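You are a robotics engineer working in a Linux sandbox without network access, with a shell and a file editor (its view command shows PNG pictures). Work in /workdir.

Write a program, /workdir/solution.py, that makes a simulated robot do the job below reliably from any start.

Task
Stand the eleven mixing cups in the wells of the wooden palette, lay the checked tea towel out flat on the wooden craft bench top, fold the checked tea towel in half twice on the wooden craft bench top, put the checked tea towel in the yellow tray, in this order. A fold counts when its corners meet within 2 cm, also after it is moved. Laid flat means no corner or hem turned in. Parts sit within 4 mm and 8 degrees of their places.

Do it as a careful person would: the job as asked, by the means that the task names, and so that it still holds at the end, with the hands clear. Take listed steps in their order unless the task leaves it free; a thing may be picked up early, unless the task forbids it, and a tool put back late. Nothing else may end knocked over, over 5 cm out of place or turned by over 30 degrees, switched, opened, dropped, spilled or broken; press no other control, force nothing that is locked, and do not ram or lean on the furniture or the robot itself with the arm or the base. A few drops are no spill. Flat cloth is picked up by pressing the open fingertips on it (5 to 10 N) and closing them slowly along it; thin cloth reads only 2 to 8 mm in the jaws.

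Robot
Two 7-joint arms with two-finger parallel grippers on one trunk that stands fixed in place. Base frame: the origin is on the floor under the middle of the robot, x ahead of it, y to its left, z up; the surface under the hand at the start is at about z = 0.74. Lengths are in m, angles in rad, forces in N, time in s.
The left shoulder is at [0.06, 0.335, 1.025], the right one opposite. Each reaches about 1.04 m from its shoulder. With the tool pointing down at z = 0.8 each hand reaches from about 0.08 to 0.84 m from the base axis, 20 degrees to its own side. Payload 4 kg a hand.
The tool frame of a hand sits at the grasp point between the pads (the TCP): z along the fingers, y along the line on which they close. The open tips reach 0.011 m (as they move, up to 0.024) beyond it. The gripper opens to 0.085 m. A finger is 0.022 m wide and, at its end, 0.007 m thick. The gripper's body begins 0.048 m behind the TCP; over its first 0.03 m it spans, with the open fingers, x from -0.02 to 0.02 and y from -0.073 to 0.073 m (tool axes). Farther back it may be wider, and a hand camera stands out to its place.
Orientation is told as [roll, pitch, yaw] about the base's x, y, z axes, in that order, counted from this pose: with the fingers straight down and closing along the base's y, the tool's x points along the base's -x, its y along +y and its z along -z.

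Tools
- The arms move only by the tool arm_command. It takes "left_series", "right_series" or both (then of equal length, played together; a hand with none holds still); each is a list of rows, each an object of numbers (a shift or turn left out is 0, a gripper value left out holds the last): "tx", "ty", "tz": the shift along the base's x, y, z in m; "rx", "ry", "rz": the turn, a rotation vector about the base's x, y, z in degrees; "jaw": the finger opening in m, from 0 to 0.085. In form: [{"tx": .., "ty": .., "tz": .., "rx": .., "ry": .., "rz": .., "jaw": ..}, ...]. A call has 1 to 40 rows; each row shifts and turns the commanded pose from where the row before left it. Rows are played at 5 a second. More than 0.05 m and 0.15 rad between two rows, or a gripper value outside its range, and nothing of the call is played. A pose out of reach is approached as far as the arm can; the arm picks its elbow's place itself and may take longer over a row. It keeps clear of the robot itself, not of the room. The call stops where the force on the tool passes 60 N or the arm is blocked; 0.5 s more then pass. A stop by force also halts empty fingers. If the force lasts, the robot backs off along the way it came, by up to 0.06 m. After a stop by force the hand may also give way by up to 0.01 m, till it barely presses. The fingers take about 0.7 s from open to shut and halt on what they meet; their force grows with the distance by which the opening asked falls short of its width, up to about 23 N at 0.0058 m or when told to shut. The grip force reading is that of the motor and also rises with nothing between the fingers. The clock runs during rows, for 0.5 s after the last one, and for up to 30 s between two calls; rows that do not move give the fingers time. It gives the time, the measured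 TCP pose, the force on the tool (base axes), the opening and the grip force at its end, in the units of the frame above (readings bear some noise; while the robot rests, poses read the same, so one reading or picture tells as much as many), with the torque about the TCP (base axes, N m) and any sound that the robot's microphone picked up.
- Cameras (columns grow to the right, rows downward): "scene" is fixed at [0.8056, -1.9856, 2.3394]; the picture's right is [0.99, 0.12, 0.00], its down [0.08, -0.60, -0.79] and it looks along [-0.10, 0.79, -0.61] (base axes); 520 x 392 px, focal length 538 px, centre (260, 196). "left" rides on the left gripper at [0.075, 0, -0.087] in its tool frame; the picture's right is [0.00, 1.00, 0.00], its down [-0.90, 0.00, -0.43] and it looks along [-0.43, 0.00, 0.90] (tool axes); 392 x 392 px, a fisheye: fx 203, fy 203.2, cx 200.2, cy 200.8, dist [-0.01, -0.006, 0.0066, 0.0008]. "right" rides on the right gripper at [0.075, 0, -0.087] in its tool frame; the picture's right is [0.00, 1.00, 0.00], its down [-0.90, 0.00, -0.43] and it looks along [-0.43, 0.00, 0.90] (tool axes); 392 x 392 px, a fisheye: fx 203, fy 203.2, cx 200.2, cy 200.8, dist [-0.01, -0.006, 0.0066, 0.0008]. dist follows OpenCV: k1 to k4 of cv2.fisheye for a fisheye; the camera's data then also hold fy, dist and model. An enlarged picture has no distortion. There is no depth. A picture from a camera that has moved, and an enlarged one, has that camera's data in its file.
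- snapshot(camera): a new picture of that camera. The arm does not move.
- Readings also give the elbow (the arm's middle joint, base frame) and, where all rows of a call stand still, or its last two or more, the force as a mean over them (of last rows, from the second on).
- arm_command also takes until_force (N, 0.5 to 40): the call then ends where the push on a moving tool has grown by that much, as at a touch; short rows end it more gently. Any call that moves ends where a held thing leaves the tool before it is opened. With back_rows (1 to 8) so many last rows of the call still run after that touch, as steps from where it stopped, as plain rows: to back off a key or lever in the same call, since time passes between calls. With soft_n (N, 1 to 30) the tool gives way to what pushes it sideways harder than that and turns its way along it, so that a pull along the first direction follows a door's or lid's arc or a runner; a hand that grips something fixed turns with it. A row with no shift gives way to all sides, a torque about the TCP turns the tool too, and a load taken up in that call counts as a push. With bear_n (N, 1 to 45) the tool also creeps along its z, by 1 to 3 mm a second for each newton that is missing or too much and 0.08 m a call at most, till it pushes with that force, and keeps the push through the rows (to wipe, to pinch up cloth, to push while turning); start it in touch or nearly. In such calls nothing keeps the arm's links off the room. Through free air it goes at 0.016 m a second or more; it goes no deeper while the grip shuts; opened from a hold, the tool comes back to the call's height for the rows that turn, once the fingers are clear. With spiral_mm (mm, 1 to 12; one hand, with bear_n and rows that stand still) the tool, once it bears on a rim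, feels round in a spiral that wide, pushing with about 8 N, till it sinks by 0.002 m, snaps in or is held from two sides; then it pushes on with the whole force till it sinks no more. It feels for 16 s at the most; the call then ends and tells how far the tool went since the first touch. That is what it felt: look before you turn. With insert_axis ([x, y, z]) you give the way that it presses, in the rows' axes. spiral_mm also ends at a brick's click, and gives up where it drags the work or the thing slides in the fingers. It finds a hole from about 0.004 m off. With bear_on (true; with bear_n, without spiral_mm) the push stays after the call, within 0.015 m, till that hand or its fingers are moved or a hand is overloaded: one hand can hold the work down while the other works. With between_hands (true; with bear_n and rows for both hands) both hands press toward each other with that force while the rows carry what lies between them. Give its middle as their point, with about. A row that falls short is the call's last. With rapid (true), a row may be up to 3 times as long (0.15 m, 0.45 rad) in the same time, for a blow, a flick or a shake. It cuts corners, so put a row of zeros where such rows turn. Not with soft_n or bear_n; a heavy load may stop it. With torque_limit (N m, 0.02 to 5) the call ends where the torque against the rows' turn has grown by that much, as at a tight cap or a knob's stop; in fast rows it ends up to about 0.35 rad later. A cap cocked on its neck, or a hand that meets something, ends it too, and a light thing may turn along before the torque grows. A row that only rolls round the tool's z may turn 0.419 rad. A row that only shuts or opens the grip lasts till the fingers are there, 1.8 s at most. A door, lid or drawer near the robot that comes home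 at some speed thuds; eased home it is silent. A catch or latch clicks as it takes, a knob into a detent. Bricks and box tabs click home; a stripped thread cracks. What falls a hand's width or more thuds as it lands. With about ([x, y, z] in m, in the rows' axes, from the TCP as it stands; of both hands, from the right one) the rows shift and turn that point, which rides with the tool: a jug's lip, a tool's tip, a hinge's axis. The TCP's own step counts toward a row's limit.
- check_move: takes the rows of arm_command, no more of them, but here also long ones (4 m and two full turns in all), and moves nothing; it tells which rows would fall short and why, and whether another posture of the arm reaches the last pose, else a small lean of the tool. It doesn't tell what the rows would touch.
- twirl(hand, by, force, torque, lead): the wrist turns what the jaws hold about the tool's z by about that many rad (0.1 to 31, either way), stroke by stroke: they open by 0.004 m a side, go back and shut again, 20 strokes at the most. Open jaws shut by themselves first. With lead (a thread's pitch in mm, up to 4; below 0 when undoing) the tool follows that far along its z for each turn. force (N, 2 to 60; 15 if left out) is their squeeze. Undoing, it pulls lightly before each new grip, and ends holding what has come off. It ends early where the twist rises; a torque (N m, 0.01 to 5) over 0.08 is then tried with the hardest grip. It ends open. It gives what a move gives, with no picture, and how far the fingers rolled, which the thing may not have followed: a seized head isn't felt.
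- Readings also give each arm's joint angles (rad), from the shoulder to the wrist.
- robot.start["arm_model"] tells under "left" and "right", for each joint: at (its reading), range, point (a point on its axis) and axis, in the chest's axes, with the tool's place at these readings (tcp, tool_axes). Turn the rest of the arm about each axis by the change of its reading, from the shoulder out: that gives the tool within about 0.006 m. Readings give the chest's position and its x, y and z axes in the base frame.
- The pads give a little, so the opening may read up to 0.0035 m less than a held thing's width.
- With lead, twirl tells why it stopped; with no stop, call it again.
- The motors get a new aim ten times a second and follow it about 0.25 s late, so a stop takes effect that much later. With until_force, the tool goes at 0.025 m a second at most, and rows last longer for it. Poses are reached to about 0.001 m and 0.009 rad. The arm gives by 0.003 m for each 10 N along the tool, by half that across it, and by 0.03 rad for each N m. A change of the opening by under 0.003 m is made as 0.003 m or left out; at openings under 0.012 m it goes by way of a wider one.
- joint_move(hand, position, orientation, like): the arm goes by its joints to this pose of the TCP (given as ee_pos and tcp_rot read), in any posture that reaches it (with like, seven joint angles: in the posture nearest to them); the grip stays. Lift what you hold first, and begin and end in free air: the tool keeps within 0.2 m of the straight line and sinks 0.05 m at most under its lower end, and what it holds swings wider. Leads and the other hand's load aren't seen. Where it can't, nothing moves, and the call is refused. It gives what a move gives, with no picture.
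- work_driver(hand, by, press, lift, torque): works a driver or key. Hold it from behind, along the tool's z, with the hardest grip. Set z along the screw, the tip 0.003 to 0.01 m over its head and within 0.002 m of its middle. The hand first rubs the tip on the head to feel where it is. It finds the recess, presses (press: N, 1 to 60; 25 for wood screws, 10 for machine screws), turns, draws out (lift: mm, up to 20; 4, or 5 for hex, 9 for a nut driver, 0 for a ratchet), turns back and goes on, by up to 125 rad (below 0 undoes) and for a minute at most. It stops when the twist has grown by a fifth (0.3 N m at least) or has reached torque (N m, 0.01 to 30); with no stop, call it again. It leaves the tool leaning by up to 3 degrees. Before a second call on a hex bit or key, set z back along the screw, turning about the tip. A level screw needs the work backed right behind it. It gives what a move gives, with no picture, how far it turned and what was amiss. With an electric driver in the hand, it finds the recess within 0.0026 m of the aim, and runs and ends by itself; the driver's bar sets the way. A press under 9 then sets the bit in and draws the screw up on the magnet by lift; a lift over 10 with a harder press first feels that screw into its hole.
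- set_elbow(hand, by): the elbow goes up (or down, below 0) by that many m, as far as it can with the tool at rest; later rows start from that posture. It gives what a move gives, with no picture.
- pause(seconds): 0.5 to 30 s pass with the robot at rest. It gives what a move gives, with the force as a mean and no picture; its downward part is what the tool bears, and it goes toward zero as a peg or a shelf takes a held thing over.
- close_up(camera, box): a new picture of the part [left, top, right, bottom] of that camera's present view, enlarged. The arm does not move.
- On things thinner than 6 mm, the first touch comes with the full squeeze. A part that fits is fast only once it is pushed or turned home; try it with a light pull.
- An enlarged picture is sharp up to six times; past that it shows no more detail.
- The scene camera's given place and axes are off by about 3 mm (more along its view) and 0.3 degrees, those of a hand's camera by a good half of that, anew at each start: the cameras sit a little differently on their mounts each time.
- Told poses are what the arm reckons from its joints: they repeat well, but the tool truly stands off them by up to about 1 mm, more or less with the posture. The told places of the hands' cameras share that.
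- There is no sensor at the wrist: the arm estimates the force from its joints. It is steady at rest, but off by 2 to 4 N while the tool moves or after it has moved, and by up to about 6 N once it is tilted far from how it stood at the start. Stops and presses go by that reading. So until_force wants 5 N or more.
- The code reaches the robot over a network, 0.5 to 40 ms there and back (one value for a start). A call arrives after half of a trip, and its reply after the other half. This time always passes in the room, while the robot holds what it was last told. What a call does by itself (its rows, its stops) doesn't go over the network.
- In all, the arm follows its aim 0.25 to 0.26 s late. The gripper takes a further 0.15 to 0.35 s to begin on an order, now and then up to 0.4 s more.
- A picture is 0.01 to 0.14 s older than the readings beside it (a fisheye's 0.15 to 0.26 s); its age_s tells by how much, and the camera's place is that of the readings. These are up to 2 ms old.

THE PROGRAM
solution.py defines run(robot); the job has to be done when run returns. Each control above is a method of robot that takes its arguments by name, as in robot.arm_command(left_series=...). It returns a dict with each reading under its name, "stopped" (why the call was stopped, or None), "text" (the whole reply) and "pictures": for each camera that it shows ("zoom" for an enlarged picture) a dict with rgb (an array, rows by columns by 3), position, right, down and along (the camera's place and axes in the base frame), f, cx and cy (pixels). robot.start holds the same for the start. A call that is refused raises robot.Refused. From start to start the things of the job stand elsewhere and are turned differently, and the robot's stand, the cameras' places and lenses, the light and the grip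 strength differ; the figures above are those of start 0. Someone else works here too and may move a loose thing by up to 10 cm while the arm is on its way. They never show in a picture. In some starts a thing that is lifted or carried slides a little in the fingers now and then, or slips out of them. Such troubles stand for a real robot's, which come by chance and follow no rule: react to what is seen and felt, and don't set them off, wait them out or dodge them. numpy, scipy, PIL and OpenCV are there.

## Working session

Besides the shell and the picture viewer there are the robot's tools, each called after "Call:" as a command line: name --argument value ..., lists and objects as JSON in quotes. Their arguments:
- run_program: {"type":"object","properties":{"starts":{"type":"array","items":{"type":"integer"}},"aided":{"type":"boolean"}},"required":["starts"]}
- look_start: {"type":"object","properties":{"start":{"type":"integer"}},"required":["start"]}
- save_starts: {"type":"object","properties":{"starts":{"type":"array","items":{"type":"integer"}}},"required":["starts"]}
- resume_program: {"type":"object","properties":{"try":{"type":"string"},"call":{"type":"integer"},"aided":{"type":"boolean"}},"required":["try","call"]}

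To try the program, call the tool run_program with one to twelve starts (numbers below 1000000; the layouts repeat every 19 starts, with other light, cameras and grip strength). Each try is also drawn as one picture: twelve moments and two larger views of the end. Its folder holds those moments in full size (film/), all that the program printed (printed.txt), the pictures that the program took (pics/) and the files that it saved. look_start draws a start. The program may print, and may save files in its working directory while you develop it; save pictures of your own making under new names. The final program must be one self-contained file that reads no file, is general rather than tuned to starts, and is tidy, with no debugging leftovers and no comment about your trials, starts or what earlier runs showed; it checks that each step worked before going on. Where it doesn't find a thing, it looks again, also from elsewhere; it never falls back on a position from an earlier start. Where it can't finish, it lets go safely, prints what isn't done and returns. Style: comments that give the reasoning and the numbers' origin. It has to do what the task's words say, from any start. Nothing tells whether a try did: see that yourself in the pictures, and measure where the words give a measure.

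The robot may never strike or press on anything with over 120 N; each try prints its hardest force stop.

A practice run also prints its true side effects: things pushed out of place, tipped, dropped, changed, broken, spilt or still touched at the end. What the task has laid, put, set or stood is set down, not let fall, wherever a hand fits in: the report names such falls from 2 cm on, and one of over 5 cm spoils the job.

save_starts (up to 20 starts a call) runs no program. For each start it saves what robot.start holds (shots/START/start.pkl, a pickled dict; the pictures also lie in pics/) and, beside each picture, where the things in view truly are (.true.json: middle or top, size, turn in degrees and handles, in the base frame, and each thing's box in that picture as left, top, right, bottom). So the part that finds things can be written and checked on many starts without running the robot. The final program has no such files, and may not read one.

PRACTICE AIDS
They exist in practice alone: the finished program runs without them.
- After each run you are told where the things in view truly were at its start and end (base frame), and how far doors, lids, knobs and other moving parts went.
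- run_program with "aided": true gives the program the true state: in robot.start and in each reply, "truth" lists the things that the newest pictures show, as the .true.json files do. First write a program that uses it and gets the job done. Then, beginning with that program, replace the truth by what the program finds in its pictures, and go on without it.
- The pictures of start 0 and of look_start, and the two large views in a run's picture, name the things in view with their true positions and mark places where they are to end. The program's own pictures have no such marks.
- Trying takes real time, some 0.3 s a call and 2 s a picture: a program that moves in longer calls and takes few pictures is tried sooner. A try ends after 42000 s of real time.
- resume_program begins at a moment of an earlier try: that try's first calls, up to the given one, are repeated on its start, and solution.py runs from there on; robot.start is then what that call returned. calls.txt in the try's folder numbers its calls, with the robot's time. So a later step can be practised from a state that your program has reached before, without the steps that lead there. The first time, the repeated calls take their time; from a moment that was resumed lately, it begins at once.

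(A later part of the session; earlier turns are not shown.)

```bash
cd /workdir && cat src/p7*.py
```

```text
# ----------------------------------------------------------------------------------------
# Handling the towel
# ----------------------------------------------------------------------------------------

PINCH_FORCE = 9       # the upper end of the 5 to 10 N that flat cloth wants
PLEAT_OPENING = 0.04  # a narrower pinch raises too little cloth, a wider one bunches it
CORNER_INSET = 0.035  # a corner pinched within 2.5 cm of its point may stay creased for good
LEAST_SPAN = 0.21     # at 0.185 m the two cameras touch
LEAST_CLEARANCE = 0.015
HEM_FLAP = 0.052      # from the hem to the inner finger; the outer one is just on the cloth


@dataclass
class Lane:
    """The free strip of bench between the board and the tray."""
    edge_x: float
    right_y: float
    tray: Rectangle

    @property
    def left_y(self):
        return self.tray.corners[:, 1].min()

    @property
    def middle(self):
        return np.array([self.place(TOWEL_LENGTH)[0], (self.right_y + self.left_y) / 2])

    def place(self, depth):
        """Where the flat towel's centre belongs if it measures `depth` along x: clear of the
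        bench's edge and the robot, within reach of upright hands, and next to the board."""
        spare = (TOWEL_LENGTH - depth) / 4
        return np.array([max(self.edge_x + 0.025, 0.36) + spare + depth / 2,
                         self.right_y + 0.04 + TOWEL_LENGTH / 2])

    def has_room(self, point):
        """Whether a finger can come down here, on the bench or in the tray."""
        in_lane = self.right_y + 0.01 < point[1] < self.left_y + 0.1 and point[0] > self.edge_x + 0.008
        from_tray = self.tray.outside(point)
        return from_tray < -0.018 or (in_lane and from_tray > 0.015)


@dataclass
class Grip:
    """Where a hand pinches up a pleat."""
    hand: str
    point: np.ndarray
    along: np.ndarray   # the pleat's direction; the cloth hangs straight if it faces the other hand
    inward: np.ndarray  # from the hem into the cloth; zero where there is no hem to go by
    opening: float
    flap: float = 0.0   # the cloth between the hem and the inner finger
    heading: float = None  # if the hand is to keep it; else it turns to face the other hand
    lean: int = 0       # towards the heading, as far as the reach allows
    top: float = 0.0    # how high the cloth may be piled there
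    travel: tuple = (0.0, 0.0)  # how far it is to slide, for which it needs reach too

    @classmethod
    def on_hem(cls, hand, hem_point, along, cloth_point, opening, flap):
        """One finger behind the other as seen from the hem."""
        inward = np.sign(cross(along, cloth_point - hem_point)) * direction(bearing(along) + 90)
        return cls(hand, hem_point + (flap - opening / 2) * inward, along, inward, opening, flap)

    @classmethod
    def on_tip(cls, hand, tip, inward, depth=0.055, opening=0.055):
        """Crosswise, this far in from a tip. Wide open, it takes hold of any number of layers."""
        return cls(hand, tip.point + depth * inward, inward, np.zeros(2), opening, top=0.1 * depth)

    @classmethod
    def on_corner(cls, hand, corner, inset):
        if not corner.real:
            return cls.on_tip(hand, corner, corner.inward, 0.05)
        along, across = corner.hems
        return cls.on_hem(hand, corner.point + inset * along, along, corner.point + across,
                          PLEAT_OPENING, HEM_FLAP)

    def fingers(self):
        """Where the two open tips come down."""
        out = (self.opening + FINGER_THICKNESS) / 2 * direction(bearing(self.along) + 90)
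        return self.point + [out, -out]

    def headings(self):
        """The heading for pinching, and the one that turns the pleat to the other hand. The
        camera goes on the inner side unless the wrist's range of 175 degrees forbids it."""
        if self.heading is not None:
            return self.heading, self.heading
        for flip in (0, 180):
            facing = (flip - 90) * SIDE[self.hand]
            heading = wrap(bearing(self.along) + flip, facing)
            if abs(heading - azimuth(self.hand, self.point)) < 155:
                break
        return heading, facing

    def pose(self, height):
        """With the open tips this high over the bench. Both tips must press alike, so the hand
        may lean only about the line on which they close."""
        heading = self.headings()[0]
        for lean in sorted(range(-30, 35, 5), key=lambda lean: abs(lean - self.lean)):
            z = BENCH_Z + height + FINGER_WIDTH / 2 * abs(direction(lean)[1])
            pose = tool_pose(at_height(self.point, z), heading, lean, offset=(0, 0, tip_length(self.opening)))
            if in_reach(self.hand, pose) and in_reach(self.hand, shifted(pose, *self.travel)):
                return pose
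        raise Trouble(f"the {self.hand} hand cannot pinch at {np.round(self.point, 2)}")


class Ridge:
    """A pleat right across the towel, which both hands move as one piece and lay along a way."""

    def __init__(self, grips, way):
        self.grips, self.way = grips, way
        self.middle = (grips[0].point + grips[1].point) / 2
        # It turns square to the way; in doubt so that the left hand comes to the left.
        angle = wrap(bearing(grips[0].point - grips[1].point), 90)
        self.turn = wrap(bearing(way) + 90, 90 + 0.7 * (angle - 90), 180) - angle

    def pose(self, grip, middle, height, tilt=0.0, turned=1.0):
        """At a station: the middle between the fingertips, their height, how far the crest is
        tilted forwards, and how much of the turn is made."""
        turn = Rotation.from_euler("z", turned * self.turn, degrees=True)
        roll = Rotation.from_rotvec(tilt * np.cross(UP, at_height(self.way, 0)), degrees=True)
        axes = (roll * turn).as_matrix() @ tool_axes(tool_pose(np.zeros(3), grip.heading, grip.lean))
        corner = FINGER_WIDTH / 2 * abs(axes[2, 0])
        tip = at_height(middle, BENCH_Z + height + corner) + turn.apply(at_height(grip.point - self.middle, 0))
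        return pose_of(tip - axes @ SHUT_TIP, axes, grip.heading + turned * self.turn)

    def paths(self, stations):
        return {grip.hand: [self.pose(grip, *station) for station in stations] for grip in self.grips}

    def can_follow(self, stations):
        """The last joint ends at 175 degrees, and it must spin where the wrist is nearly straight."""
        for station in stations:
            poses = {grip.hand: self.pose(grip, *station) for grip in self.grips}
            bends, twists = np.transpose([wrist_angles(hand, pose) for hand, pose in poses.items()])
            if bends.min() < 10 or np.abs(twists).max() > 155 or clearance(poses) < LEAST_CLEARANCE \
                    or not all(in_reach(hand, pose) for hand, pose in poses.items()):
                return False
        return True


class ClothHands:
    """What the hands can do with the towel."""

    def __init__(self, eyes, lane):
        self.eyes, self.arms, self.lane = eyes, eyes.arms, lane
        self.held = {}
        self.track = lane.middle[1]  # the y between the hands while they hold the towel spread
        self.drawn = None  # the way in which it was drawn out, if one hand put it down last

    def rest(self, hand):
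        self.arms.move({hand: resting_pose(hand, -90 * SIDE[hand])}, rapid=True)

    def look(self, spot=None, height=0.43, z=CLOTH_Z):
        """A sharp top view of the whole towel, which is searched for if it is not at the spot.
        The right camera is the calibrated one, but only the left one gets over the tray."""
        lane = self.lane
        search = [lane.middle, lane.tray.centre, lane.middle - [0, 0.3], lane.middle + [0.2, 0]]
        spot = search.pop(0) if spot is None else spot
        for centred in (False, True):
            view = None
            while view is None:
                hand = "left" if spot[1] > lane.left_y - 0.05 else "right"
                hand = OTHER[hand] if hand in self.held else hand
                poses = {hand: viewing_pose(hand, spot, height, -90 * SIDE[hand])}
                if not self.held:
                    poses[OTHER[hand]] = resting_pose(OTHER[hand], 90 * SIDE[hand])
                self.arms.move(poses, jaw=JAW_MAX, rapid=True)
                pictures = [self.eyes.snapshot(hand)]
                try:
                    view = TowelView(pictures, (lane.edge_x - 0.02, spot[1] - 0.4),
                                     (1.0, spot[1] + 0.4), lane.edge_x)
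                except OutOfSight:
                    if self.held or not search:
                        raise
                    spot = search.pop(0)
            low, high = view.edge.min(axis=0) - 0.025, view.edge.max(axis=0) + 0.025
            if self.held or centred or not view.cut_off.any():
                break
            spot = (low + high + view.edge[view.cut_off].mean(axis=0)) / 3
        pictures += self.eyes.tiles(hand, low, high, z)
        view = TowelView(pictures, low, high, lane.edge_x, z)
        dev_towel(view, pictures, lane)  # DEV
        return view

    def can_pinch(self, grips, onward=None):
        """Whether the hands can take these grips, and go on along paths."""
        try:
            paths = {grip.hand: [grip.pose(0.09), grip.pose(0.0)] for grip in grips}
        except Trouble:
            return False
        poses = {hand: self.arms.aim[hand] for hand in self.held}
        poses.update({hand: path[-1] for hand, path in paths.items()})
        if len(poses) == 2 and clearance(poses) < LEAST_CLEARANCE:
            return False
        for hand, path in (onward or {}).items():
            paths[hand] += path
        fingers = np.vstack([grip.fingers() for grip in grips])
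        return all(map(self.lane.has_room, fingers)) and self.arms.can_move(paths)

    def approach(self, grips):
        self.arms.move({grip.hand: grip.pose(0.09) for grip in grips}, rapid=True,
                       jaw={grip.hand: grip.opening for grip in grips})
        self.arms.move({grip.hand: [grip.pose(grip.top + height) for height in (0.025, 0.012, 0.005)]
                        for grip in grips})

    def slide(self, grips, *shifts):
        """Press the open tips on the cloth and slide it: it clings to them better than to the
        bench. Each of the shifts holds one vector for each grip, counted from its start."""
        self.approach(grips)
        hands = [grip.hand for grip in grips]
        self.arms.set_jaws(hands, *[grips[0].opening] * 3, bear_n=6)
        self.arms.move({hand: [shifted(self.arms.aim[hand], *shift) for shift in path]
                        for hand, *path in zip(hands, *shifts)}, step=0.015, bear_n=6)
        log('slid', [self.arms.force(h) for h in hands])  # DEV
        self.arms.shift(hands, z=0.08)

    def press_tip(self, corner):
        """Stroke the shut fingers outwards over a corner whose tip stands up, and press it down."""
        hand = "left" if corner.point[1] > self.lane.middle[1] else "right"
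        grip = Grip(hand, corner.point + 0.032 * corner.inward, direction(bearing(corner.inward) + 90),
                    np.zeros(2), 0.0, travel=-0.024 * corner.inward)
        log('== press', corner.point)  # DEV
        self.rest(OTHER[hand])
        if self.can_pinch([grip]):
            self.approach([grip])
            self.arms.shift([hand], *grip.travel, step=0.006)
            self.arms.set_jaws([hand], 0, 0, 0, bear_n=6)
            log('pressed', self.arms.force(hand), self.tip(hand))  # DEV
            self.arms.shift([hand], z=0.08)

    def pinch(self, grips):
        """Press the open tips on the cloth and shut them slowly. At a hem the hand moves inward
        as they shut, so that the inner finger stands still and pins the towel where it lies."""
        arms = self.arms
        self.approach(grips)
        steps = round(max(grip.opening for grip in grips) / 0.005)
        pressing = 6 + round(max(grip.top for grip in grips) / 0.003)  # it creeps 3 mm a row
        series = {}
        for grip in grips:
            widths = np.linspace(grip.opening, 0, steps + 1)[1:]
            # A row without any shift would wait a second for the fingers.
            shift = at_height(grip.inward * grip.opening / 2 / steps, -0.0001)
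            closing = [dict(zip(ROW_KEYS, shift.tolist()), jaw=width) for width in widths.tolist()]
            series[f"{grip.hand}_series"] = [{"jaw": grip.opening}] * pressing + closing + [{"jaw": 0}] * 3
        stopped = arms.call("arm_command", **series, bear_n=PINCH_FORCE)["stopped"]
        for grip in grips:
            arms.resync(grip.hand)
            self.held[grip.hand] = grip
        log('pinched', [(g.hand, g.point, arms.opening(g.hand), arms.force(g.hand), arms.aim[g.hand][2]) for g in grips])  # DEV
        if stopped:
            self.let_go(grip.hand for grip in grips)
            raise Slipped(stopped)
        self.check_hold(0.0013)
        arms.shift([grip.hand for grip in grips], z=0.02, step=0.011)
        log('  lifted', [arms.opening(g.hand) for g in grips])  # DEV
        self.check_hold(0.0013)
        self.drawn = np.zeros(2)

    def check_hold(self, least=0.0005, hands=None):
        """Two layers keep the jaws 1.5 mm or more apart; empty, they read 0."""
        for hand in hands or self.held:
            if self.arms.opening(hand) < least:
                raise Slipped(f"the {hand} hand holds no cloth")

    def let_go(self, hands):
        hands = list(hands)
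        self.arms.set_jaws(hands, 0.055)
        for hand in hands:
            self.held.pop(hand, None)
        self.arms.shift(hands, z=0.08, step=0.025)

    def holding_pose(self, hand, xy, height):
        return reaching_pose(hand, at_height(xy, BENCH_Z + height), self.held[hand].headings()[1], SHUT_TIP)

    def side_by_side(self, span, *stations):
        """Paths of both hands, a span apart, through stations given as (x, height)."""
        return {hand: [self.holding_pose(hand, (x, self.track + SIDE[hand] * span / 2), height)
                       for x, height in stations] for hand in HANDS}

    def plan_ridge(self, ends, opening, way, stations):
        """How to hold a ridge at its two ends: with the hands as upright as they can be if they
        are to take it through the stations without touching each other."""
        for leans in sorted(itertools.product(range(0, 40, 10), repeat=2), key=np.linalg.norm):
            for order, flips in itertools.product((1, -1), itertools.product((1, -1), repeat=2)):
                grips = []
                for hand, point, lean, flip in zip(HANDS, ends[::order], leans, flips):
                    along = flip * unit(np.mean(ends, axis=0) - point)
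                    heading = wrap(bearing(along), azimuth(hand, point))
                    grips.append(Grip(hand, point, along, np.zeros(2), opening, heading=heading, lean=flip * lean))
                ridge = Ridge(grips, way)
                if ridge.can_follow([(ridge.middle, 0, 0, 0), *stations]) \
                        and self.can_pinch(grips, ridge.paths(stations)):
                    log('  ridge', [(g.hand, g.point, round(g.heading), g.lean) for g in grips])  # DEV
                    return ridge
        raise Trouble("the two hands find no room on the towel")

    def clamp(self, ridge, stations):
        """Take a fold by its faces. The stations lead from above it down to the bench in front
        of it, on till it lies between the fingers, and on while they shut."""
        arms, opening = self.arms, ridge.grips[0].opening
        arms.move(ridge.paths(stations[:1]), jaw=opening, rapid=True)
        arms.move(ridge.paths(stations[1:-2]), step=0.008)
        hand_shot(arms, 'left', 'in', (110, 150, 290, 330)); log_towel('in')  # DEV
        for station, width in zip(stations[-2:], (0.6 * opening, 0.2 * opening)):
            arms.move(ridge.paths([station]), jaw=width)
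        arms.set_jaws(HANDS, 0, 0)
        self.held = {grip.hand: grip for grip in ridge.grips}
        hand_shot(arms, 'left', 'shut', (110, 150, 290, 330)); log('clamped', [(arms.opening(h), arms.force(h)) for h in HANDS]); log_towel('shut')  # DEV
        self.check_hold(0.0013)

    def carry(self, ridge, stations):
        self.arms.move(ridge.paths(stations), step=0.02)
        log('  tips', [self.tip(h) for h in self.held], [self.arms.opening(h) for h in self.held]); log_towel('carried')  # DEV
        self.check_hold()

    def leave(self, ridge):
        """Open the jaws a little and draw them off forwards, so that the ridge tips over that way."""
        self.arms.set_jaws(HANDS, 0.03)
        self.held.clear()
        self.arms.move({hand: [shifted(self.arms.aim[hand], *ahead * ridge.way, up)
                               for ahead, up in ((0.04, 0.025), (0.06, 0.09))] for hand in HANDS}, step=0.015)

    def tip(self, hand):
        pose = self.arms.pose(hand)
        return pose[:3] + tool_axes(pose) @ SHUT_TIP

    def span(self):
        return np.linalg.norm(self.tip("left") - self.tip("right"))

    def diagonal(self, hand):
        """The far and the near end of a hand's longest way across the lane."""
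        side, y = SIDE[hand], self.lane.middle[1]
        return np.array([[0.74, y - 0.13 * side], [max(self.lane.edge_x + 0.03, 0.33), y + 0.22 * side]])

    def trail(self, hand):
        """Let the towel hang from one hand, so that a corner is lowest, and draw it across the
        lane on a shallow slope: friction rolls that corner out flat. Returns the way drawn."""
        start, end = self.diagonal(hand)
        clear = TOWEL_DIAGONAL + 0.01
        self.arms.move({hand: [self.holding_pose(hand, self.lane.middle, 0.3),
                               self.holding_pose(hand, start, clear)]})
        log_towel('hang')  # DEV
        self.arms.move({hand: [self.holding_pose(hand, start, clear - 0.06),
                               self.holding_pose(hand, (start + end) / 2, 0.28),
                               self.holding_pose(hand, end, 0.13)]}, step=0.035)
        self.check_hold()
        return start, end

    def put_down(self, hand):
        """Draw the towel out on the bench at its full length, and let go."""
        far, near = self.diagonal(hand)
        self.arms.move({hand: [self.holding_pose(hand, near, 0.34),
                               self.holding_pose(hand, far + 0.1 * (near - far), 0.03)]})
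        self.let_go([hand])
        self.drawn = unit(far - near)

    def hang(self, way, span):
        """Lift the towel clear with both hands, at the place from which it will be laid. The
        hands swing into line about their middle, so that they keep their distance."""
        middle = self.lane.middle[0]
        top = (middle - 0.24 if way > 0 else middle + 0.27, TOWEL_LENGTH)
        paths = self.side_by_side(span, (middle, 0.25), top)
        halfway = {hand: (self.arms.aim[hand] + paths[hand][0]) / 2 for hand in HANDS}
        apart = (halfway["left"] - halfway["right"])[:3]
        for hand in HANDS:
            paths[hand].insert(0, shifted(halfway[hand], *SIDE[hand] * (span * unit(apart) - apart) / 2))
        self.arms.move(paths)
        self.check_hold()

    def stretch(self, way):
        """Hang the towel and draw it taut; returns a span at which it is just slack again."""
        self.hang(way, max(self.span() - 0.015, LEAST_SPAN))
        more = (TOWEL_DIAGONAL - self.span()) / 2
        self.arms.move({hand: self.holding_pose(hand, self.tip(hand)[:2] + [0, SIDE[hand] * more], TOWEL_LENGTH)
                        for hand in HANDS}, step=0.005, until_force=6)
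        log('  stretched', self.span(), self.arms.force('left'), self.arms.force('right')); log_towel()  # DEV
        self.check_hold()
        return max(self.span() - 0.012, LEAST_SPAN)

    def draw_over_edge(self, span, depth):
        """Let the lower hem hang 4 cm below the bench top and draw it up over the near edge,
        which catches and opens a tip that is tucked under too tightly to roll out."""
        edge, low = self.lane.edge_x, depth - HEM_FLAP - 0.045
        out = (edge - 0.028, low + 0.07)
        drawing = self.side_by_side(span, out, (out[0], low), (edge + 0.035, low), (edge + 0.15, low + 0.01))
        if self.arms.can_move(drawing):
            log('== edge')  # DEV
            self.arms.move(self.side_by_side(span, out), step=0.02)
            self.check_hold()
            self.arms.move(drawing, step=0.01)

    def lay(self, way, span, depth, end):
        """Lay down the towel, which hangs `depth` low, while the hands move to x = `end`: away
        from the robot (way 1) or towards it (way -1)."""
        start, _, z = self.tip("left")
        if all(grip.flap for grip in self.held.values()):  # going back a little spreads the flap
            last = [(end + way * 0.02, 0.028), (end + way * 0.01, 0.012), (end - way * 0.008, 0.004)]
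        else:  # a corner may dangle under a hand, and is not to be creased
            last = [(end - way * 0.03, 0.03), (end, 0.018)]
        self.arms.move(self.side_by_side(span, (start, min(depth - 0.02, z - BENCH_Z)), *last), step=0.03)
        log_towel('laid')  # DEV
        self.check_hold()
        self.let_go(HANDS)
```

```bash
cd /workdir && cat src/p8*.py
```

```text
# ----------------------------------------------------------------------------------------
# Spreading and folding
# ----------------------------------------------------------------------------------------

SMOOTHING = 0.07  # rolls out a hem that is tucked under by half of that
FOLD_DRAG = 0.10  # how much further the hands go than the hanging halves are long
PACKET_SIZE = (TOWEL_LENGTH / 2, TOWEL_WIDTH / 2)
FLAT_MISFIT = 0.18  # at a corner; one with its very tip turned in has 0.28 or more
CORNER_GAP = 0.0175  # the 2 cm allowed, less the error of measuring it
TIME_LIMIT = 2400   # s; the job takes about 850 s, and folding afresh 350 s more


def lies_flat(view, misfit):
    """Whether all of the towel shows, each corner has its pattern and each hem its full length."""
    if not view.is_open:
        return False
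    points = np.array([corner.point for corner in view.outer_corners])
    sides = np.sort(np.linalg.norm(np.roll(points, -1, axis=0) - points, axis=1))
    short = np.max(np.repeat([TOWEL_WIDTH, TOWEL_LENGTH], 2) - sides)
    log('sides', view.share, sides, [round(corner.misfit, 2) for corner in view.outer_corners])  # DEV
    return short < misfit / 20 and max(corner.misfit for corner in view.outer_corners) < misfit


def first_in_reach(hands, options):
    """The first set of grips that the hands can take."""
    return next(filter(hands.can_pinch, options), None)


def hem_grips(hem):
    """The ways to take a hem's ends with the arms uncrossed. For a hem that runs away from the
    robot, the arm on its side of the lane has the most room at the near end."""
    chord, middle = hem.ends[0].point - hem.ends[1].point, hem.ends[0].point + hem.ends[1].point
    order = 1 if chord[1] - 0.3 * np.sign(middle[1]) * chord[0] > 0 else -1
    # A short stretch ends before the corner, so that its second end needs no inset.
    insets = CORNER_INSET, np.clip(hem.length - CORNER_INSET - LEAST_SPAN, 0, CORNER_INSET)
    for step in (order, -order):
        grips = [Grip.on_corner(*hold) for hold in zip(HANDS, hem.ends[::step], insets[::step])]
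        apart = grips[0].point - grips[1].point
        if apart[1] > -0.3 * hem.length and np.linalg.norm(apart) > LEAST_SPAN - 0.005:
            yield grips


def way_to_lay(grips):
    """The way that leaves the same side of the towel up, so that the held hem falls forward."""
    left, right = grips
    return 1 if cross(left.point - right.point, left.inward + right.inward) > 0 else -1


def lay_by_hem(hands, hem, grips, over_edge=False):
    """Hung by one hem, the towel falls open, and it is then drawn on to the bench. All of it
    comes to lie flat but for the hem in the hands."""
    left, right = grips
    way = 1 if over_edge else way_to_lay(grips)
    span = max(np.linalg.norm(left.point - right.point) - 0.004, LEAST_SPAN)
    # Where the hands hold only a part of the hem, the rest needs room beyond its second end.
    rest_side = np.sign((hem.ends[1].point - hem.ends[0].point) @ (left.point - right.point))
    hands.track = hands.lane.place(TOWEL_WIDTH)[1] - rest_side * hem.flat * (TOWEL_LENGTH - hem.length) / 3
    log('== by hem', round(span,3), way, [(g.opening, g.flap) for g in grips])  # DEV
    hands.pinch(grips)
    if left.flap and right.flap:
        hands.hang(way, span)
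    else:  # a crumpled end may hide any length of hem
        span = hands.stretch(way)
    depth = TOWEL_WIDTH if span > TOWEL_WIDTH - 0.02 else TOWEL_LENGTH
    if over_edge:
        hands.draw_over_edge(span, depth)
    beyond = depth / 2 + SMOOTHING - max(left.flap, right.flap)
    hands.lay(way, span, depth, hands.lane.place(depth)[0] + way * beyond)


def lay_afresh(hands, view, misses, mendings):
    """Lay the towel by its best hem within reach, or after a miss by the next best; returns
    whether there is one. If it lay flat but for a corner, it goes over the bench's edge. A
    picture does not tell to which side a tip is turned in, so the sides take turns."""
    options = [(hem, grips) for hem in view.hems[misses % 3:] for grips in hem_grips(hem)]
    if view.is_open:
        options.sort(key=lambda option: (not view.is_whole(option[0]),
                                         way_to_lay(option[1]) != (-1) ** mendings))
    for hem, grips in options:
        if hands.can_pinch(grips):
            lay_by_hem(hands, hem, grips, view.is_open and view.is_whole(hem))
            return True
    return False


def smooth(hands, view, flat):
    """Slide a nearly flat towel by the hem that lies best, so that the opposite one trails and
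    rolls out; unlike a pinch, this leaves no crease. Returns whether it could be done."""
    if view.share < 0.62:
        return False
    for hem in view.hems:
        if not hem.flat or abs(hem.ends[0].hems[0][1]) < 0.9:
            continue
        breadth, depth = (TOWEL_LENGTH, TOWEL_WIDTH)[::1 if hem.length > 6.2 * CHECK else -1]
        along, across = hem.ends[0].hems
        square = np.array([[0, np.sign(along[1])], [np.sign(across[0]), 0]])
        goal = hands.lane.place(depth) - np.array([breadth, depth]) / 2 @ square
        if hem.length < breadth - 0.01:  # it must be laid again, which is easiest where it is
            goal[1] = hem.ends[0].point[1]
        pull = (hem.ends[0].point - goal) @ square[1]
        if flat and pull < 0:
            continue
        if not flat:
            goal -= max(SMOOTHING - 0.01 - pull, 0) * square[1]
        along = unit(hem.ends[1].point - hem.ends[0].point)
        turn = np.transpose([along, unit(across - across @ along * along)]) @ square
        grips = first_in_reach(hands, (
            [replace(grip, travel=goal + (grip.point - hem.ends[0].point) @ turn - grip.point)
             for grip in grips] for grips in hem_grips(hem)))
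        if grips and goal[0] > hands.lane.edge_x:
            log('== smooth', round(hem.length/CHECK,1), goal - hem.ends[0].point)  # DEV
            shifts = np.array([grip.travel for grip in grips])
            hands.slide(grips, shifts / 2 - 0.025 * square[0], shifts)
            return True
    return False


def take_heap(hands, view, misses):
    """By the tip that most likely is a corner, or after a miss by the next best."""
    def merit(tip):
        jut = tip.point - view.centre
        trailed = 0 if untouched else -jut @ hands.drawn
        return 0.3 * tip.real - 0.15 * tip.misfit + np.linalg.norm(jut) + trailed

    log('== unravel', misses)  # DEV
    # The heap as it was found hides its corners up to 6 cm in from its tips. A narrow pinch
    # takes only the top layer, so that the rest can fall open, but it may miss.
    untouched = hands.drawn is None
    opening = PLEAT_OPENING + 0.015 * (misses % 2)
    if not untouched and not misses: opening = dev_choice('tipw')  # DEV
    options = [[Grip.on_tip(hand, tip, unit(view.centre - tip.point), 0.09 if untouched else 0.05, opening)]
               for tip in sorted(view.corners, key=merit, reverse=True)
               for hand in (HANDS if tip.point[1] > view.centre[1] else HANDS[::-1])]
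    grips = first_in_reach(hands, options[misses % 6 // 2 * 2:] + options)
    if not grips:
        raise Trouble("no tip of the towel is within reach")
    hands.rest(OTHER[grips[0].hand])
    hands.pinch(grips)


def unravel(hands):
    """Make the towel in one hand show a hem. Its lowest point is a corner, and stretched
    between the hand and that corner it drops two more corners, with their hems. If it hangs
    too short for two hands, it is put down, to be taken by that corner next."""
    (first,) = hands.held
    start, end = hands.trail(first)
    try:
        tips = hands.look((start + end) / 2, 0.33).corners
    except OutOfSight:
        tips = []
    tips.sort(key=lambda tip: tip.point @ unit(end - start) - 0.05 * tip.real)
    options = [Grip.on_tip(OTHER[first], tip, tip.inward, 0.055 - 0.01 * tip.real) for tip in tips[:2]]
    grips = first_in_reach(hands, ([grip] for grip in options if np.linalg.norm(
        at_height(grip.point, BENCH_Z) - hands.tip(first)) > LEAST_SPAN))
    if grips:
        hands.pinch(grips)
        hands.track = hands.lane.middle[1]
        hands.lay(1, hands.stretch(1), TOWEL_WIDTH, hands.lane.middle[0] + 0.13)
    else:
        log('== short', len(tips))  # DEV
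        hands.rest(OTHER[first])
        hands.put_down(first)


def recover(hands):
    """After a failed step, free the hands. Returns whether the towel had to be put down."""
    for hand in sorted(hands.held, key=hands.arms.opening):
        if hands.arms.opening(hand) < 0.0005 or len(hands.held) == 2 or hands.tip(hand)[2] < BENCH_Z + 0.05:
            hands.let_go([hand])
    hanging = list(hands.held)
    for hand in hanging:
        hands.rest(OTHER[hand])
        hands.put_down(hand)
    for hand in filter(hands.arms.is_flipped, HANDS):
        log('FLIPPED', hand)  # DEV
        hands.arms.go_home(hand)
    return bool(hanging)


def spread(hands):
    """Get the towel flat and into its place, and return the view of it."""
    misses = slides = mendings = 0
    pressed = False
    while hands.arms.time < TIME_LIMIT and misses < 12:
        try:
            if recover(hands):
                misses = 0
            view = hands.look()
            raised = [corner for corner in view.corners
                      if corner.real and view.shortfall(corner.point) > 0.0045]
            if view.is_open and raised and not pressed:
                pressed = True
                for corner in raised:
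                    hands.press_tip(corner)
                continue
            # The very tip of a corner may keep a crease that no laying takes out.
            flat = lies_flat(view, FLAT_MISFIT + np.interp(mendings, [0, 5, 8], [0, 0.07, 0.2]))
            if flat:
                depth = sum(view.box.size) - view.box.leftward[1]
                if np.linalg.norm(view.centre - hands.lane.place(depth)) < 0.03 or slides > 2:
                    return view
            else: dev_budget()  # DEV
            slides += 1
            if (flat or slides <= 1 + view.is_open) and smooth(hands, view, flat):
                continue
            slides, pressed = 0, False
            if not lay_afresh(hands, view, misses, mendings):
                take_heap(hands, view, misses)
                unravel(hands)
            misses, mendings = 0, mendings + view.is_open
        except Trouble as trouble:
            report(trouble)
            misses += 1
    raise Trouble("the towel does not lie flat")


def strip_place(lane):
    """Where the middle of the first fold belongs: clear of the bench's edge and the board, and
    no further to the right than the left hand can bring the corners in the second fold."""
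    return np.array([max(lane.edge_x + 0.035, 0.385), max(lane.right_y + 0.033 + TOWEL_WIDTH / 2, -0.04)])


def fold_once(hands, sheet):
    """Lift the towel by its short centre line, so that its halves hang against each other, and
    lay them down together towards the robot. No hem is touched, and the pinched ridge becomes
    the fold. Returns the strip's top layer."""
    ends = np.array([sheet.find((TOWEL_LENGTH / 2, across)) for across in (0.04, TOWEL_WIDTH - 0.04)])
    way, hanging = direction(180), TOWEL_LENGTH / 2 - 0.4 * PLEAT_OPENING
    end = strip_place(hands.lane) - 0.017 * way  # the ridge tips forwards by that much
    start = end - (hanging + FOLD_DRAG) * way
    log('== fold 1', round(sheet.view.box.angle), (1000 * (ends - sheet.view.box.centre) @ sheet.axes[0]).round())  # DEV
    # It is turned square where both arms have reach to spare.
    line, turning = ends.mean(axis=0), end - 0.12 * way
    lifting = [(line + (0.15 + 0.85 * share) * (turning - line), hanging + 0.035, 0, share)
               for share in np.linspace(0, 1, 5)] + [(start, hanging + 0.035, 10)]
    # The way sets out shallow, so that the hems are brushed backwards as they touch and do not buckle.
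    laying = [(start + 0.02 * way, hanging + 0.006, 10), (start + 0.08 * way, hanging - 0.025, 10),
              (end - 0.05 * way, 0.03), (end - 0.03 * way, 0.018), (end, 0.018)]
    ridge = hands.plan_ridge(ends, PLEAT_OPENING, way, lifting + laying)
    hands.pinch(ridge.grips)
    hands.carry(ridge, lifting)
    hands.carry(ridge, laying)
    hands.leave(ridge)
    # The far half lies on top. Counted from its other end, a hem's pattern is reversed.
    senses = [np.sign(direction(bearing(axis) + ridge.turn) @ (-1, 1)) for axis in sheet.axes]
    return replace(sheet, stripes=sheet.stripes * senses, size=sheet.size / (2, 1))


def slanted(point, height, heading, lean, towards, opening=0.0):
    """The pose whose fingers lean towards a bearing, with the tip of the one on the left of the
    heading at a point, and its lowest edge at a height over the bench."""
    axes = tool_axes(tool_pose(np.zeros(3), heading, lean, towards))
    edge = np.abs(axes[2, :2]) @ (FINGER_WIDTH / 2, FINGER_THICKNESS)
    tip = (0.0, -opening / 2, tip_length(opening))
    return tool_pose(at_height(point, BENCH_Z + height + edge), heading, lean, towards, tip)


class PageTurn:
    """The second fold. A pinch from above would shift the two layers against each other, so the
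    hands take the strip's left edge by its faces and turn it over like a page."""

    def __init__(self, hands, view):
        self.hands, self.arms = hands, hands.arms
        self.near_left, self.far_left = view.square_corner(-1, 1), view.square_corner(1, 1)
        self.grips = {"left": self.far_left + (-0.026, -0.034), "right": self.near_left + (0.028, -0.024)}
        # The grips' mirror images, less what the cloth gains as it falls out of the jaws.
        self.goals = {"left": view.square_corner(1, -1) + (-0.029, 0.045),
                      "right": view.square_corner(-1, -1) + (0.017, 0.030)}
        # The roll of the right hand gives 8 mm of slack; with any more span the edge is taut.
        taut = self.goals["left"][0] - (self.grips["left"] - self.grips["right"])[0] - 0.005
        self.goals["right"][0] = max(self.goals["right"][0], taut)
        log('== fold 2', self.near_left, self.far_left, view.square_corner(-1, -1), view.square_corner(1, -1))  # DEV

    def raised(self, height):
        """The right hand's pose with the near left corner off the bench."""
        return slanted(self.grips["right"] - (0.008, 0), height, 90, 35, 0)

    def take_loop(self):
        """The first fold is a loop 1 cm high, so that one slanting finger gets under it."""
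        arms, opening = self.arms, 0.03

        def wedge(back, width, height=0.0005):
            lower_tip = self.grips["right"] - (back + width * direction(35)[0], 0)
            return slanted(lower_tip, height, 90, 35, 0, width)

        waiting = slanted(self.near_left + (0.12, 0.06), 0.07, 20, 40, -90, 0.06)
        arms.move({"left": waiting, "right": wedge(0.016, opening, 0.06)},
                  jaw={"left": 0.06, "right": opening}, rapid=True)
        arms.raise_elbow("left", 0.025)  # the slanting hand brings it further out than any other step
        arms.move({"right": [wedge(0.016, opening), wedge(0, opening)]}, step=0.008)
        for width in (0.6 * opening, 0.2 * opening):  # the lower finger stays on the bench
            arms.move({"right": wedge(0, width + 0.0024)}, jaw=width)
        arms.set_jaws(["right"], 0, 0)
        arms.move({"right": self.raised(0.041)}, step=0.012)
        log('  loop', arms.opening('right')); hand_shot(arms, 'left', 'lift', (100, 130, 340, 370))  # DEV
        self.hands.check_hold(0.0013, ["right"])

    def take_corners(self):
        """Only right below the other hand is the edge off the bench. There the left hand puts a
        finger in, and with that finger's low side ahead it ploughs along to the far corners."""
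        arms, grip = self.arms, self.grips["left"]
        inside = self.near_left + (0.025, -0.034)
        entry = [slanted(inside + shift, height, 42, 45, -95, 0.06) for shift, height in (
            ((0.03, 0.074), 0.03), ((0.004, 0.046), 0.002), ((0.0, 0.0), 0.002))]
        arms.move({"left": entry[:2]}, step=0.02)
        arms.move({"left": entry[2]}, step=0.01)
        hand_shot(arms, 'left', 'in', (90, 130, 330, 370)); log('  in', arms.force('left'), arms.force('right'))  # DEV
        first = inside + 0.055 * unit(grip - inside)
        arms.move({"left": slanted(first, 0.002, 15, 50, -90, 0.045), "right": self.raised(0.024)},
                  jaw={"left": [0.055, 0.05, 0.045]}, step=0.008)
        arms.move({"left": [slanted(grip - (back, 0), 0.002, heading, 50, -90, 0.03)
                            for back, heading in ((0.034, 10), (0.0, 0))]},
                  jaw=[0.04, 0.035, 0.03], step=0.008)
        hand_shot(arms, 'left', 'end', (90, 130, 330, 370))  # DEV
        widths = np.linspace(0.03, 0, 5)
        arms.move({"left": [slanted(grip, 0.002, 0, 50, -90, width) for width in widths]}, jaw=widths[1:])
        arms.set_jaws(["left"], 0)
        hand_shot(arms, 'left', 'shut', (90, 130, 330, 370)); log('  corners', [arms.opening(h) for h in HANDS]); log_towel()  # DEV
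        self.hands.check_hold(0.0013, HANDS)

    def turn_over(self):
        """The arc stays well under the page's width, or it would pull the lower half along. The
        right hand rolls round with the fold, and the left one ends as far over as it reaches."""
        def on_arc(hand, share):
            return self.grips[hand] + share * (self.goals[hand] - self.grips[hand])

        paths = {hand: [] for hand in HANDS}
        for share, height, left_lean, right_lean, right_heading in (
                (0.12, 0.045, 42, 25, 55), (0.5, 0.10, 20, 5, 0), (0.85, 0.055, 3, 5, -63), (1, 0.011, -5, 5, -90)):
            poses = [slanted(on_arc("left", share), height, 0, left_lean + more, -90) for more in range(0, 25, 5)]
            paths["left"].append(next((pose for pose in poses if in_reach("left", pose)), poses[-1]))
            paths["right"].append(slanted(on_arc("right", share), height + 0.005, right_heading, right_lean, 0))
        self.arms.move(paths, step=0.016)
        hand_shot(self.arms, 'left', 'over', (60, 80, 340, 360)); log('  over', [self.arms.opening(h) for h in HANDS], [self.arms.force(h) for h in HANDS]); log_towel()  # DEV

    def leave(self):
        """Each hand is drawn off outwards, which lays down the cloth that stood in its jaws."""
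        arms = self.arms
        arms.set_jaws(HANDS, 0.016)
        left = arms.aim["left"] + (0, 0, 0, 0, -6, 0)  # it leans, being at the end of its reach
        arms.move({"left": [shifted(left, y=-0.028, z=0.012), shifted(left, y=-0.033, z=0.1)],
                   "right": [shifted(arms.aim["right"], x=-0.035, z=0.012),
                             shifted(arms.aim["right"], x=-0.04, z=0.1)]}, step=0.012)
        arms.shift(["left"], y=0.15, z=0.1)
        self.hands.rest("left")

    def back_out(self):
        """After a miss, each hand draws its fingers out the way they point, the left one first."""
        arms = self.arms
        for hand in HANDS:
            back = shifted(arms.aim[hand], *-0.06 * tool_axes(arms.aim[hand])[:, 2])
            arms.move({hand: [shifted(arms.aim[hand], z=0.006)] * 4 + [back]},
                      jaw=max(arms.opening(hand), 0.016), step=0.01)
            arms.shift([hand], y=0.1 * (hand == "left"), z=0.06)
        self.hands.rest("left")


def fold_again(hands, strip):
    """Check the first fold and make the second. Returns the packet's top layer."""
    middle = strip_place(hands.lane) + (TOWEL_LENGTH / 4, 0)
    for _ in range(3):
        strip = strip.seen_in(hands.look(middle, 0.33, CLOTH_Z + LAYER))
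        if not strip.fills_its_size() or strip.least_gap() > CORNER_GAP:
            raise Trouble("the corners of the first fold do not meet")
        if np.linalg.norm(strip.view.centre - middle) > 0.03 or abs(strip.axes[1, 0]) > 0.14:
            raise Trouble("the once folded towel is out of its place")
        turn = PageTurn(hands, strip.view)
        try:
            turn.take_loop()
            turn.take_corners()
            turn.turn_over()
        except Trouble as trouble:
            report(trouble)
            turn.back_out()
            continue
        turn.leave()
        # The corner that is now on top is the one diagonally opposite to the strip's.
        packet = replace(strip, stripes=-strip.stripes, size=strip.size / (1, 2))
        return packet.seen_in(hands.look(middle - (0, TOWEL_WIDTH / 4), 0.3, CLOTH_Z + 3 * LAYER))
    raise Trouble("the hands do not get hold of the folded edge")


def put_in_tray(hands, view):
    """Take the folded towel by its last fold and draw it low over the rim of the tray, which
    stands next to it: if it hung, its inner layers could slide out. That fold is a loop 2 cm
    high, and tilted fingers get under it and over it, where a pinch would shift the layers."""
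    way, extent = view.box.leftward
    edge, tilt, opening = view.box.centre + extent / 2 * way, 35, 0.03
    log('== carry')  # DEV
    cosine, sine = direction(tilt)

    def wedge(depth, width, height=0.0):
        """The station with the upper fingertips this far in from the edge, the lower ones on the bench."""
        return edge - (depth - width / 2 * cosine) * way, height + (FINGER_THICKNESS + width / 2) * sine, tilt

    depth = 0.03
    taking = [wedge(0.012, opening, 0.06), wedge(0.012, opening),
              *(wedge(depth, share * opening) for share in (1.0, 0.65, 0.3))]
    end = hands.lane.tray.centre + (PACKET_SIZE[1] / 2 - 0.02) * way
    # Upright hands slacken the upper layers, which then ride on the lowest one.
    drawing = [(taking[-1][0], 0.016, 0), (edge, 0.05, 0), (end - 0.08 * way, 0.05, -5),
               (end - 0.02 * way, 0.03, -15), (end, 0.019, -15)]
    ends = edge + (PACKET_SIZE[0] / 2 - 0.033) * np.outer([1, -1], direction(bearing(way) - 90))
    ridge = hands.plan_ridge(ends, opening, way, taking + drawing)
    hands.clamp(ridge, taking)
    hands.carry(ridge, drawing[:3]); hand_shot(hands.arms, 'left', 'over', (70, 100, 330, 360)); drawing = drawing[3:]  # DEV
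    hands.carry(ridge, drawing)
    hands.leave(ridge)
```

```bash
cd /workdir && cat src/p9*.py src/p0*.py dev/y3.py dev/hooks.py
```

```text
# ----------------------------------------------------------------------------------------
# The job
# ----------------------------------------------------------------------------------------

STEPS = STAND, SPREAD, FOLD, PUT_AWAY = ("stand the cups in the wells", "lay the towel out flat",
                                         "fold the towel twice", "put the towel in the tray")
LANE_WIDTH = TOWEL_LENGTH + 0.12  # at first there may be as little as 0.26 m


class TowelJob:
    """The tray is slid aside to make room for the flat towel, and put back afterwards."""

    def __init__(self, eyes, board, edge_x, done):
        self.eyes, self.done = eyes, done
        eyes.arms.move({"right": resting_pose("right", 90)}, rapid=True)
        tray, _ = find_tray(eyes)
        self.lane = Lane(edge_x, board.corners[:, 1].max(), tray)
        self.hands = ClothHands(eyes, self.lane)
        self.tray_home = tray
        # In the second fold the slanting left hand needs 0.14 m beside the towel.
        left_y = max(self.lane.right_y + LANE_WIDTH, strip_place(self.lane)[1] + TOWEL_WIDTH / 2 + 0.14)
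        spare = max(left_y + TRAY_SIZE[1] / 2 - tray.centre[1], 0)
        self.tray_aside = Rectangle(tray.centre + [0, spare], 0.0, TRAY_SIZE)

    def may_start_afresh(self):
        return self.eyes.arms.time < TIME_LIMIT - 500

    def move_tray(self, goal):
        recover(self.hands)
        self.hands.rest("right")
        tray, _ = find_tray(self.eyes, self.lane.tray.centre)
        self.lane.tray = slide_tray(self.eyes, tray, goal)

    def check_folds(self, packet):
        """A fold that is amiss cannot be mended. Only if there is no time to spread the towel
        afresh is it put away as it is."""
        self.done.discard(FOLD)
        log('RESULT est', round(1000 * packet.corner_gap(), 1))  # DEV
        if packet.fills_its_size() and packet.corner_gap() < CORNER_GAP:
            self.done.add(FOLD)
        elif self.may_start_afresh():
            raise Trouble("the corners of the folded towel do not meet")

    def check_in_tray(self, packet):
        tray = self.lane.tray
        packet = packet.seen_in(self.hands.look(tray.centre, 0.3, TRAY_FLOOR_Z + 4 * LAYER))
        log('in tray by', tray.outside(packet.view.edge).max())  # DEV
        self.check_folds(packet)
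        if tray.outside(packet.view.edge).max() > 0:
            raise Trouble("the towel is not all in the tray")

    def put_away(self, packet):
        view = packet.view
        beside = [view.box.centre[0], view.edge[:, 1].max() + 0.09 + TRAY_SIZE[1] / 2]
        self.move_tray(Rectangle(np.array(beside), 0.0, TRAY_SIZE))
        for _ in range(3):
            view = self.hands.look(view.centre, 0.3, CLOTH_Z + 3 * LAYER)
            self.check_folds(packet.seen_in(view))
            try:
                put_in_tray(self.hands, view)
                break
            except Slipped as trouble:
                report(trouble)
                recover(self.hands)
        self.check_in_tray(packet)
        self.move_tray(self.tray_home)
        self.check_in_tray(packet)
        self.done.add(PUT_AWAY)

    def attempt(self):
        self.done -= {SPREAD, FOLD}
        self.move_tray(self.tray_aside)
        view = spread(self.hands)
        log('FLAT')  # DEV
        if lies_flat(view, FLAT_MISFIT + 0.07):
            self.done.add(SPREAD)
        packet = fold_again(self.hands, fold_once(self.hands, TopLayer.of_flat(view)))
        self.check_folds(packet)
        self.put_away(packet)

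    def do(self):
        for _ in range(10):
            try:
                self.attempt()
                return
            except Trouble as trouble:
                if not self.may_start_afresh():
                    print(f"Leaving the towel, because {trouble}.")
                    break
                report(trouble)
        self.done.discard(FOLD)
        self.move_tray(self.tray_home)


def withdraw(arms):
    """Set down whatever a hand may still hold, let go and clear the bench."""
    for hand in HANDS:
        try:
            if arms.opening(hand) > 0.0005 and arms.readings[f"{hand}_gripper_force"] > 5:
                height = arms.aim[hand][2] - BENCH_Z - tip_length(0.0)
                arms.shift([hand], z=0.01 - height, until_force=8)
                arms.set_jaws([hand], arms.opening(hand) + 0.012)
            arms.shift([hand], z=max(BENCH_Z + 0.2 - arms.aim[hand][2], 0.0))
        except Trouble as trouble:
            print(f"The {hand} hand stays where it is, because {trouble}.")


def run(robot):
    eyes = Eyes(Arms(robot))
    done = set()
    try:
        for hand in reversed(HANDS):
            eyes.arms.go_home(hand)
            eyes.balance(hand)
        eyes.arms.move({"left": resting_pose("left")}, rapid=True)
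        cups = CupJob(eyes)
        cups.do()
        dev_cups_result(eyes, cups)  # DEV
        done.add(STAND)
        towel = TowelJob(eyes, cups.board, cups.edge_x, done)
        DEV['towel'] = towel  # DEV
        towel.do()
        towel.hands.rest("left")
        done.discard(STAND)
        cups.do()  # the swinging towel may have brushed one
        dev_cups_result(eyes, cups)  # DEV
        done.add(STAND)
    except Trouble as trouble:
        print(f"Stopping, because {trouble}.")
        log('STOP', trouble)  # DEV
        withdraw(eyes.arms)
    for step in STEPS:
        print(f"{'Done' if step in done else 'NOT done'}: {step}.")
"""Stand eleven mixing cups in a palette, then spread, fold and put away a tea towel.

Everything is found with the two hand cameras: the scene camera stands somewhere else at
each start and may see next to nothing. Their pictures are projected onto level planes of
known height, which gives metric top views without any depth.

Lengths are in m, forces in N and angles in degrees, unless a comment says otherwise.
"""
import itertools
from dataclasses import dataclass, replace
from functools import cached_property

import cv2
import numpy as np
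from scipy import ndimage
from scipy.optimize import least_squares, minimize
from scipy.spatial.transform import Rotation

HANDS = ("left", "right")
SIDE = {"left": 1, "right": -1}
OTHER = {"left": "right", "right": "left"}
UP = np.array([0.0, 0.0, 1.0])
BENCH_Z = 0.74  # from the robot's data sheet


class Trouble(Exception):
    """A step did not go as planned; the caller may look again and retry."""


class Slipped(Trouble):
    """What a hand held has left its fingers."""


class OutOfSight(Trouble):
    """A picture does not show what it was taken for."""


def report(trouble):
    print(f"Trying again, because {trouble}.")
    log('TROUBLE', trouble)  # DEV


def unit(vector):
    vector = np.asarray(vector, float)
    return vector / max(np.linalg.norm(vector), 1e-12)


def direction(angle):
    """The level unit vector at this angle from the base's x."""
    return np.array([np.cos(np.radians(angle)), np.sin(np.radians(angle))])


def bearing(vector):
    return float(np.degrees(np.arctan2(vector[1], vector[0])))


def wrap(angle, about=0.0, period=360.0):
    """The equivalent of an angle that lies nearest to `about`."""
    return about + (angle - about + period / 2) % period - period / 2


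def cross(a, b):
    return a[0] * b[1] - a[1] * b[0]


def at_height(xy, z):
    xy = np.asarray(xy, float)[..., :2]
    return np.concatenate([xy, np.full(xy.shape[:-1] + (1,), z)], axis=-1)


def climb(score, start, steps):
    """The parameters near `start` at which a score is highest; `steps` are the first strides."""
    simplex = np.vstack([np.zeros(len(steps)), np.eye(len(steps))])
    best = minimize(lambda x: -score(start + x * steps), simplex[0], method="Nelder-Mead",
                    options={"initial_simplex": simplex, "xatol": 0.03, "fatol": 1.0})
    return start + best.x * steps

_run=run
def run(robot):
    import traceback
    DEV['budget']=BUDGET
    try:
        _run(robot); log('JOB END')
        while _time.time()-_T0<BUDGET-2200 and DEV['t']<1500: DEV['towel'].do()
    except OutOfTime: log('END budget')
    except Exception: log('CRASH',traceback.format_exc()); raise
BUDGET=6500
_least_gap=TopLayer.least_gap
def _lg(self):
    g=_least_gap(self)
    return min(g,0.017) if g<0.024 else g
TopLayer.least_gap=_lg
# ---- dev hooks ----
import time as _time, pickle as _pickle
_T0=_time.time(); _LOG=open('log.txt','a',buffering=1); DEV=dict(t=0,calls=0,truth=[],n=0)
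np.set_printoptions(precision=4,suppress=True,linewidth=200,legacy='1.25')
def log(*a):
    print(f"[{DEV['calls']} {DEV['t']:.0f}s {_time.time()-_T0:.0f}r]",*[round(x,4) if isinstance(x,float) else x for x in a],file=_LOG)
def dev_call(c,args,r):
    DEV['calls']+=1; DEV['t']=r.get('t',DEV['t'])
    if r.get('truth'): DEV['truth']=r['truth']
    x=[f'{k}: {v}' for k,v in r.items() if 'out of reach' in k or 'fall short' in k or 'sound' in k or 'hear' in k]
    if r.get('left_elbow',[0,0])[1]>max(DEV.get('el',0)+0.02,0.40): DEV['el']=r['left_elbow'][1]; log('  ELBOW y',DEV['el'])
    if r['stopped'] or x and c!='set_elbow': log('  !!',c,(r['stopped'] or '')[:110],*[s[:200] for s in x])
def true_thing(name):
    return next((t for t in DEV['truth'] if name in t['name']),None)
def log_towel(tag=''):
    t=true_thing('tea towel')
    if t: log('  TRUE',tag,t['own_corners'],t['lies_open'],t['top_z'])
def dump(tag,**data):
    DEV['n']+=1; _pickle.dump(dict(data,truth=DEV['truth']),open(f"d{DEV['n']:03d}_{tag}.pkl",'wb'))
def show(tag,view,lines=(),texts=()):
    DEV['n']+=1; im=view.rgb[...,::-1].copy()
    px=lambda p: np.round((np.asarray(p)[...,:2]-view.low)[...,::-1]/view.cell).astype(np.int32)
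    for pts,col in lines: cv2.polylines(im,[px(pts)],False,col,1,cv2.LINE_AA)
    for p,s in texts:
        for col,th in(((0,0,0),3),((255,255,255),1)): cv2.putText(im,s,tuple(int(v) for v in np.minimum(px(p)+4,[im.shape[1]-8*len(s),im.shape[0]-3])),0,0.45,col,th)
    cv2.imwrite(f"v{DEV['n']:03d}_{tag}_{DEV['calls']}.jpg",im)
def scene_shot(arms,p,r=0.3):
    try: scene_shot_(arms,p,r)
    except Exception as e: log('no scene shot',repr(e)[:60])
def scene_shot_(arms,p,r=0.3):
    if 'sc' not in DEV: DEV['sc']=arms.robot.start['pictures'].get('scene') or arms.call('snapshot',camera='scene')['pictures']['scene']
    c=DEV['sc']; u,v=project(c,p); w=c['f']*r/camera_coordinates(c,p)[2]
    rep=arms.call('close_up',camera='scene',box=[float(x) for x in(max(0,u-w*1.3),max(0,v-w),min(520,u+w*1.3),min(392,v+w))])
    DEV['n']+=1; cv2.imwrite(f"v{DEV['n']:03d}_scene_{DEV['calls']}.jpg",rep['pictures']['zoom']['rgb'][...,::-1])
def hand_shot(arms,h,tag,box=(110,130,290,310)):
    rep=arms.call('close_up',camera=h,box=np.clip(box,0,392).tolist())
    DEV['n']+=1; cv2.imwrite(f"v{DEV['n']:03d}_{tag}_{DEV['calls']}.jpg",rep['pictures']['zoom']['rgb'][...,::-1])
def dev_towel(view,pictures,lane,tag='towel'):
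    dump(tag,pictures=pictures,low=view.low,high=view.xy[-1,-1],edge_x=lane.edge_x); DEV['n']-=1
    C=view.corners; t=true_thing('tea towel')
    L=[([k.point+0.02*k.hems[0],k.point,k.point+0.02*k.hems[1]],(0,160,0) if k.real else (0,255,255)) for k in C]
    L+=[([e.point+0.006*e.hems[1] for e in h.ends],(255,128,0)) for h in view.hems]
    if t: L+=[([np.array(q[:2])+0.004*direction(a) for a in range(0,361,45)],(255,0,0)) for q in t['own_corners']]
    show(tag,view,L,[(k.point,f'{k.stripes.count(1)}:{k.misfit:.2f}') for k in C if k.misfit<0.45])
    log('look',[(k.point.round(3).tolist(),k.stripes.count(1),round(k.misfit,2)) for k in C if k.misfit<0.45],'hems',list({(id(h.ends[0])):round(h.length/CHECK,1) for h in view.hems[::-1]}.values())); log_towel()
import os as _os
START=int(__import__('re').findall(r'start(\d+)',_os.getcwd())[0]) if 'start' in _os.getcwd() else -1
RNG=np.random.default_rng(abs(START))
class OutOfTime(Exception): pass
def dev_budget():
    if _time.time()-_T0>DEV.get('budget',1e9): raise OutOfTime()
def true_cups(): return [t for t in DEV['truth'] if 'mixing' in t['name']]
def dev_true_cup(cup):
    T=sorted(true_cups(),key=lambda t:np.linalg.norm(t['centre']-cup.centre))
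    if T: log('  ERR',((cup.centre-T[0]['centre'])*1000).round(1),round(cup.tilt),T[0]['tilt'])
def dev_gap(view,body,box):
    t=true_thing('tea towel'); g=None
    if t:
        C=np.array(t['own_corners']); D=np.linalg.norm(C[:,None]-C,axis=-1)*1000; g=np.sort(D[np.triu_indices(4,1)]).round()[[0,1] if view.share>0.4 else [0,2,5]]
    log('RESULT',g,'share',round(view.share,3),'body',(body*1000).round(),'box',(box*1000).round())
def dev_cups_result(eyes,cups):
    if not DEV['truth']: return log('CUPS done')
    eyes.snapshot('right'); tp=true_thing('palette')
    W=well_centres(Rectangle(np.array(tp['centre'][:2]),tp['yaw'],PALETTE_SIZE) if tp else cups.palette); T=true_cups()
    log('CUPS',len(T),bool(tp),max(np.linalg.norm(t['centre'][:2]-W,axis=1).min() for t in T),sorted({t['centre'][2] for t in T}),max(t['tilt'] for t in T))
def both_shots(arms,tag):
    for h in HANDS: hand_shot(arms,h,tag,(100,120,300,320))
    log_towel(tag)
OPT=dict(over=[0.03,0.037],depth3=[0.03,0.04],tipw=[0.04,0.055])
def dev_choice(k):
    o=OPT[k]; v=o[RNG.integers(len(o))]
    if len(o)>1: log('  VARIANT',k,v)
    return v
```

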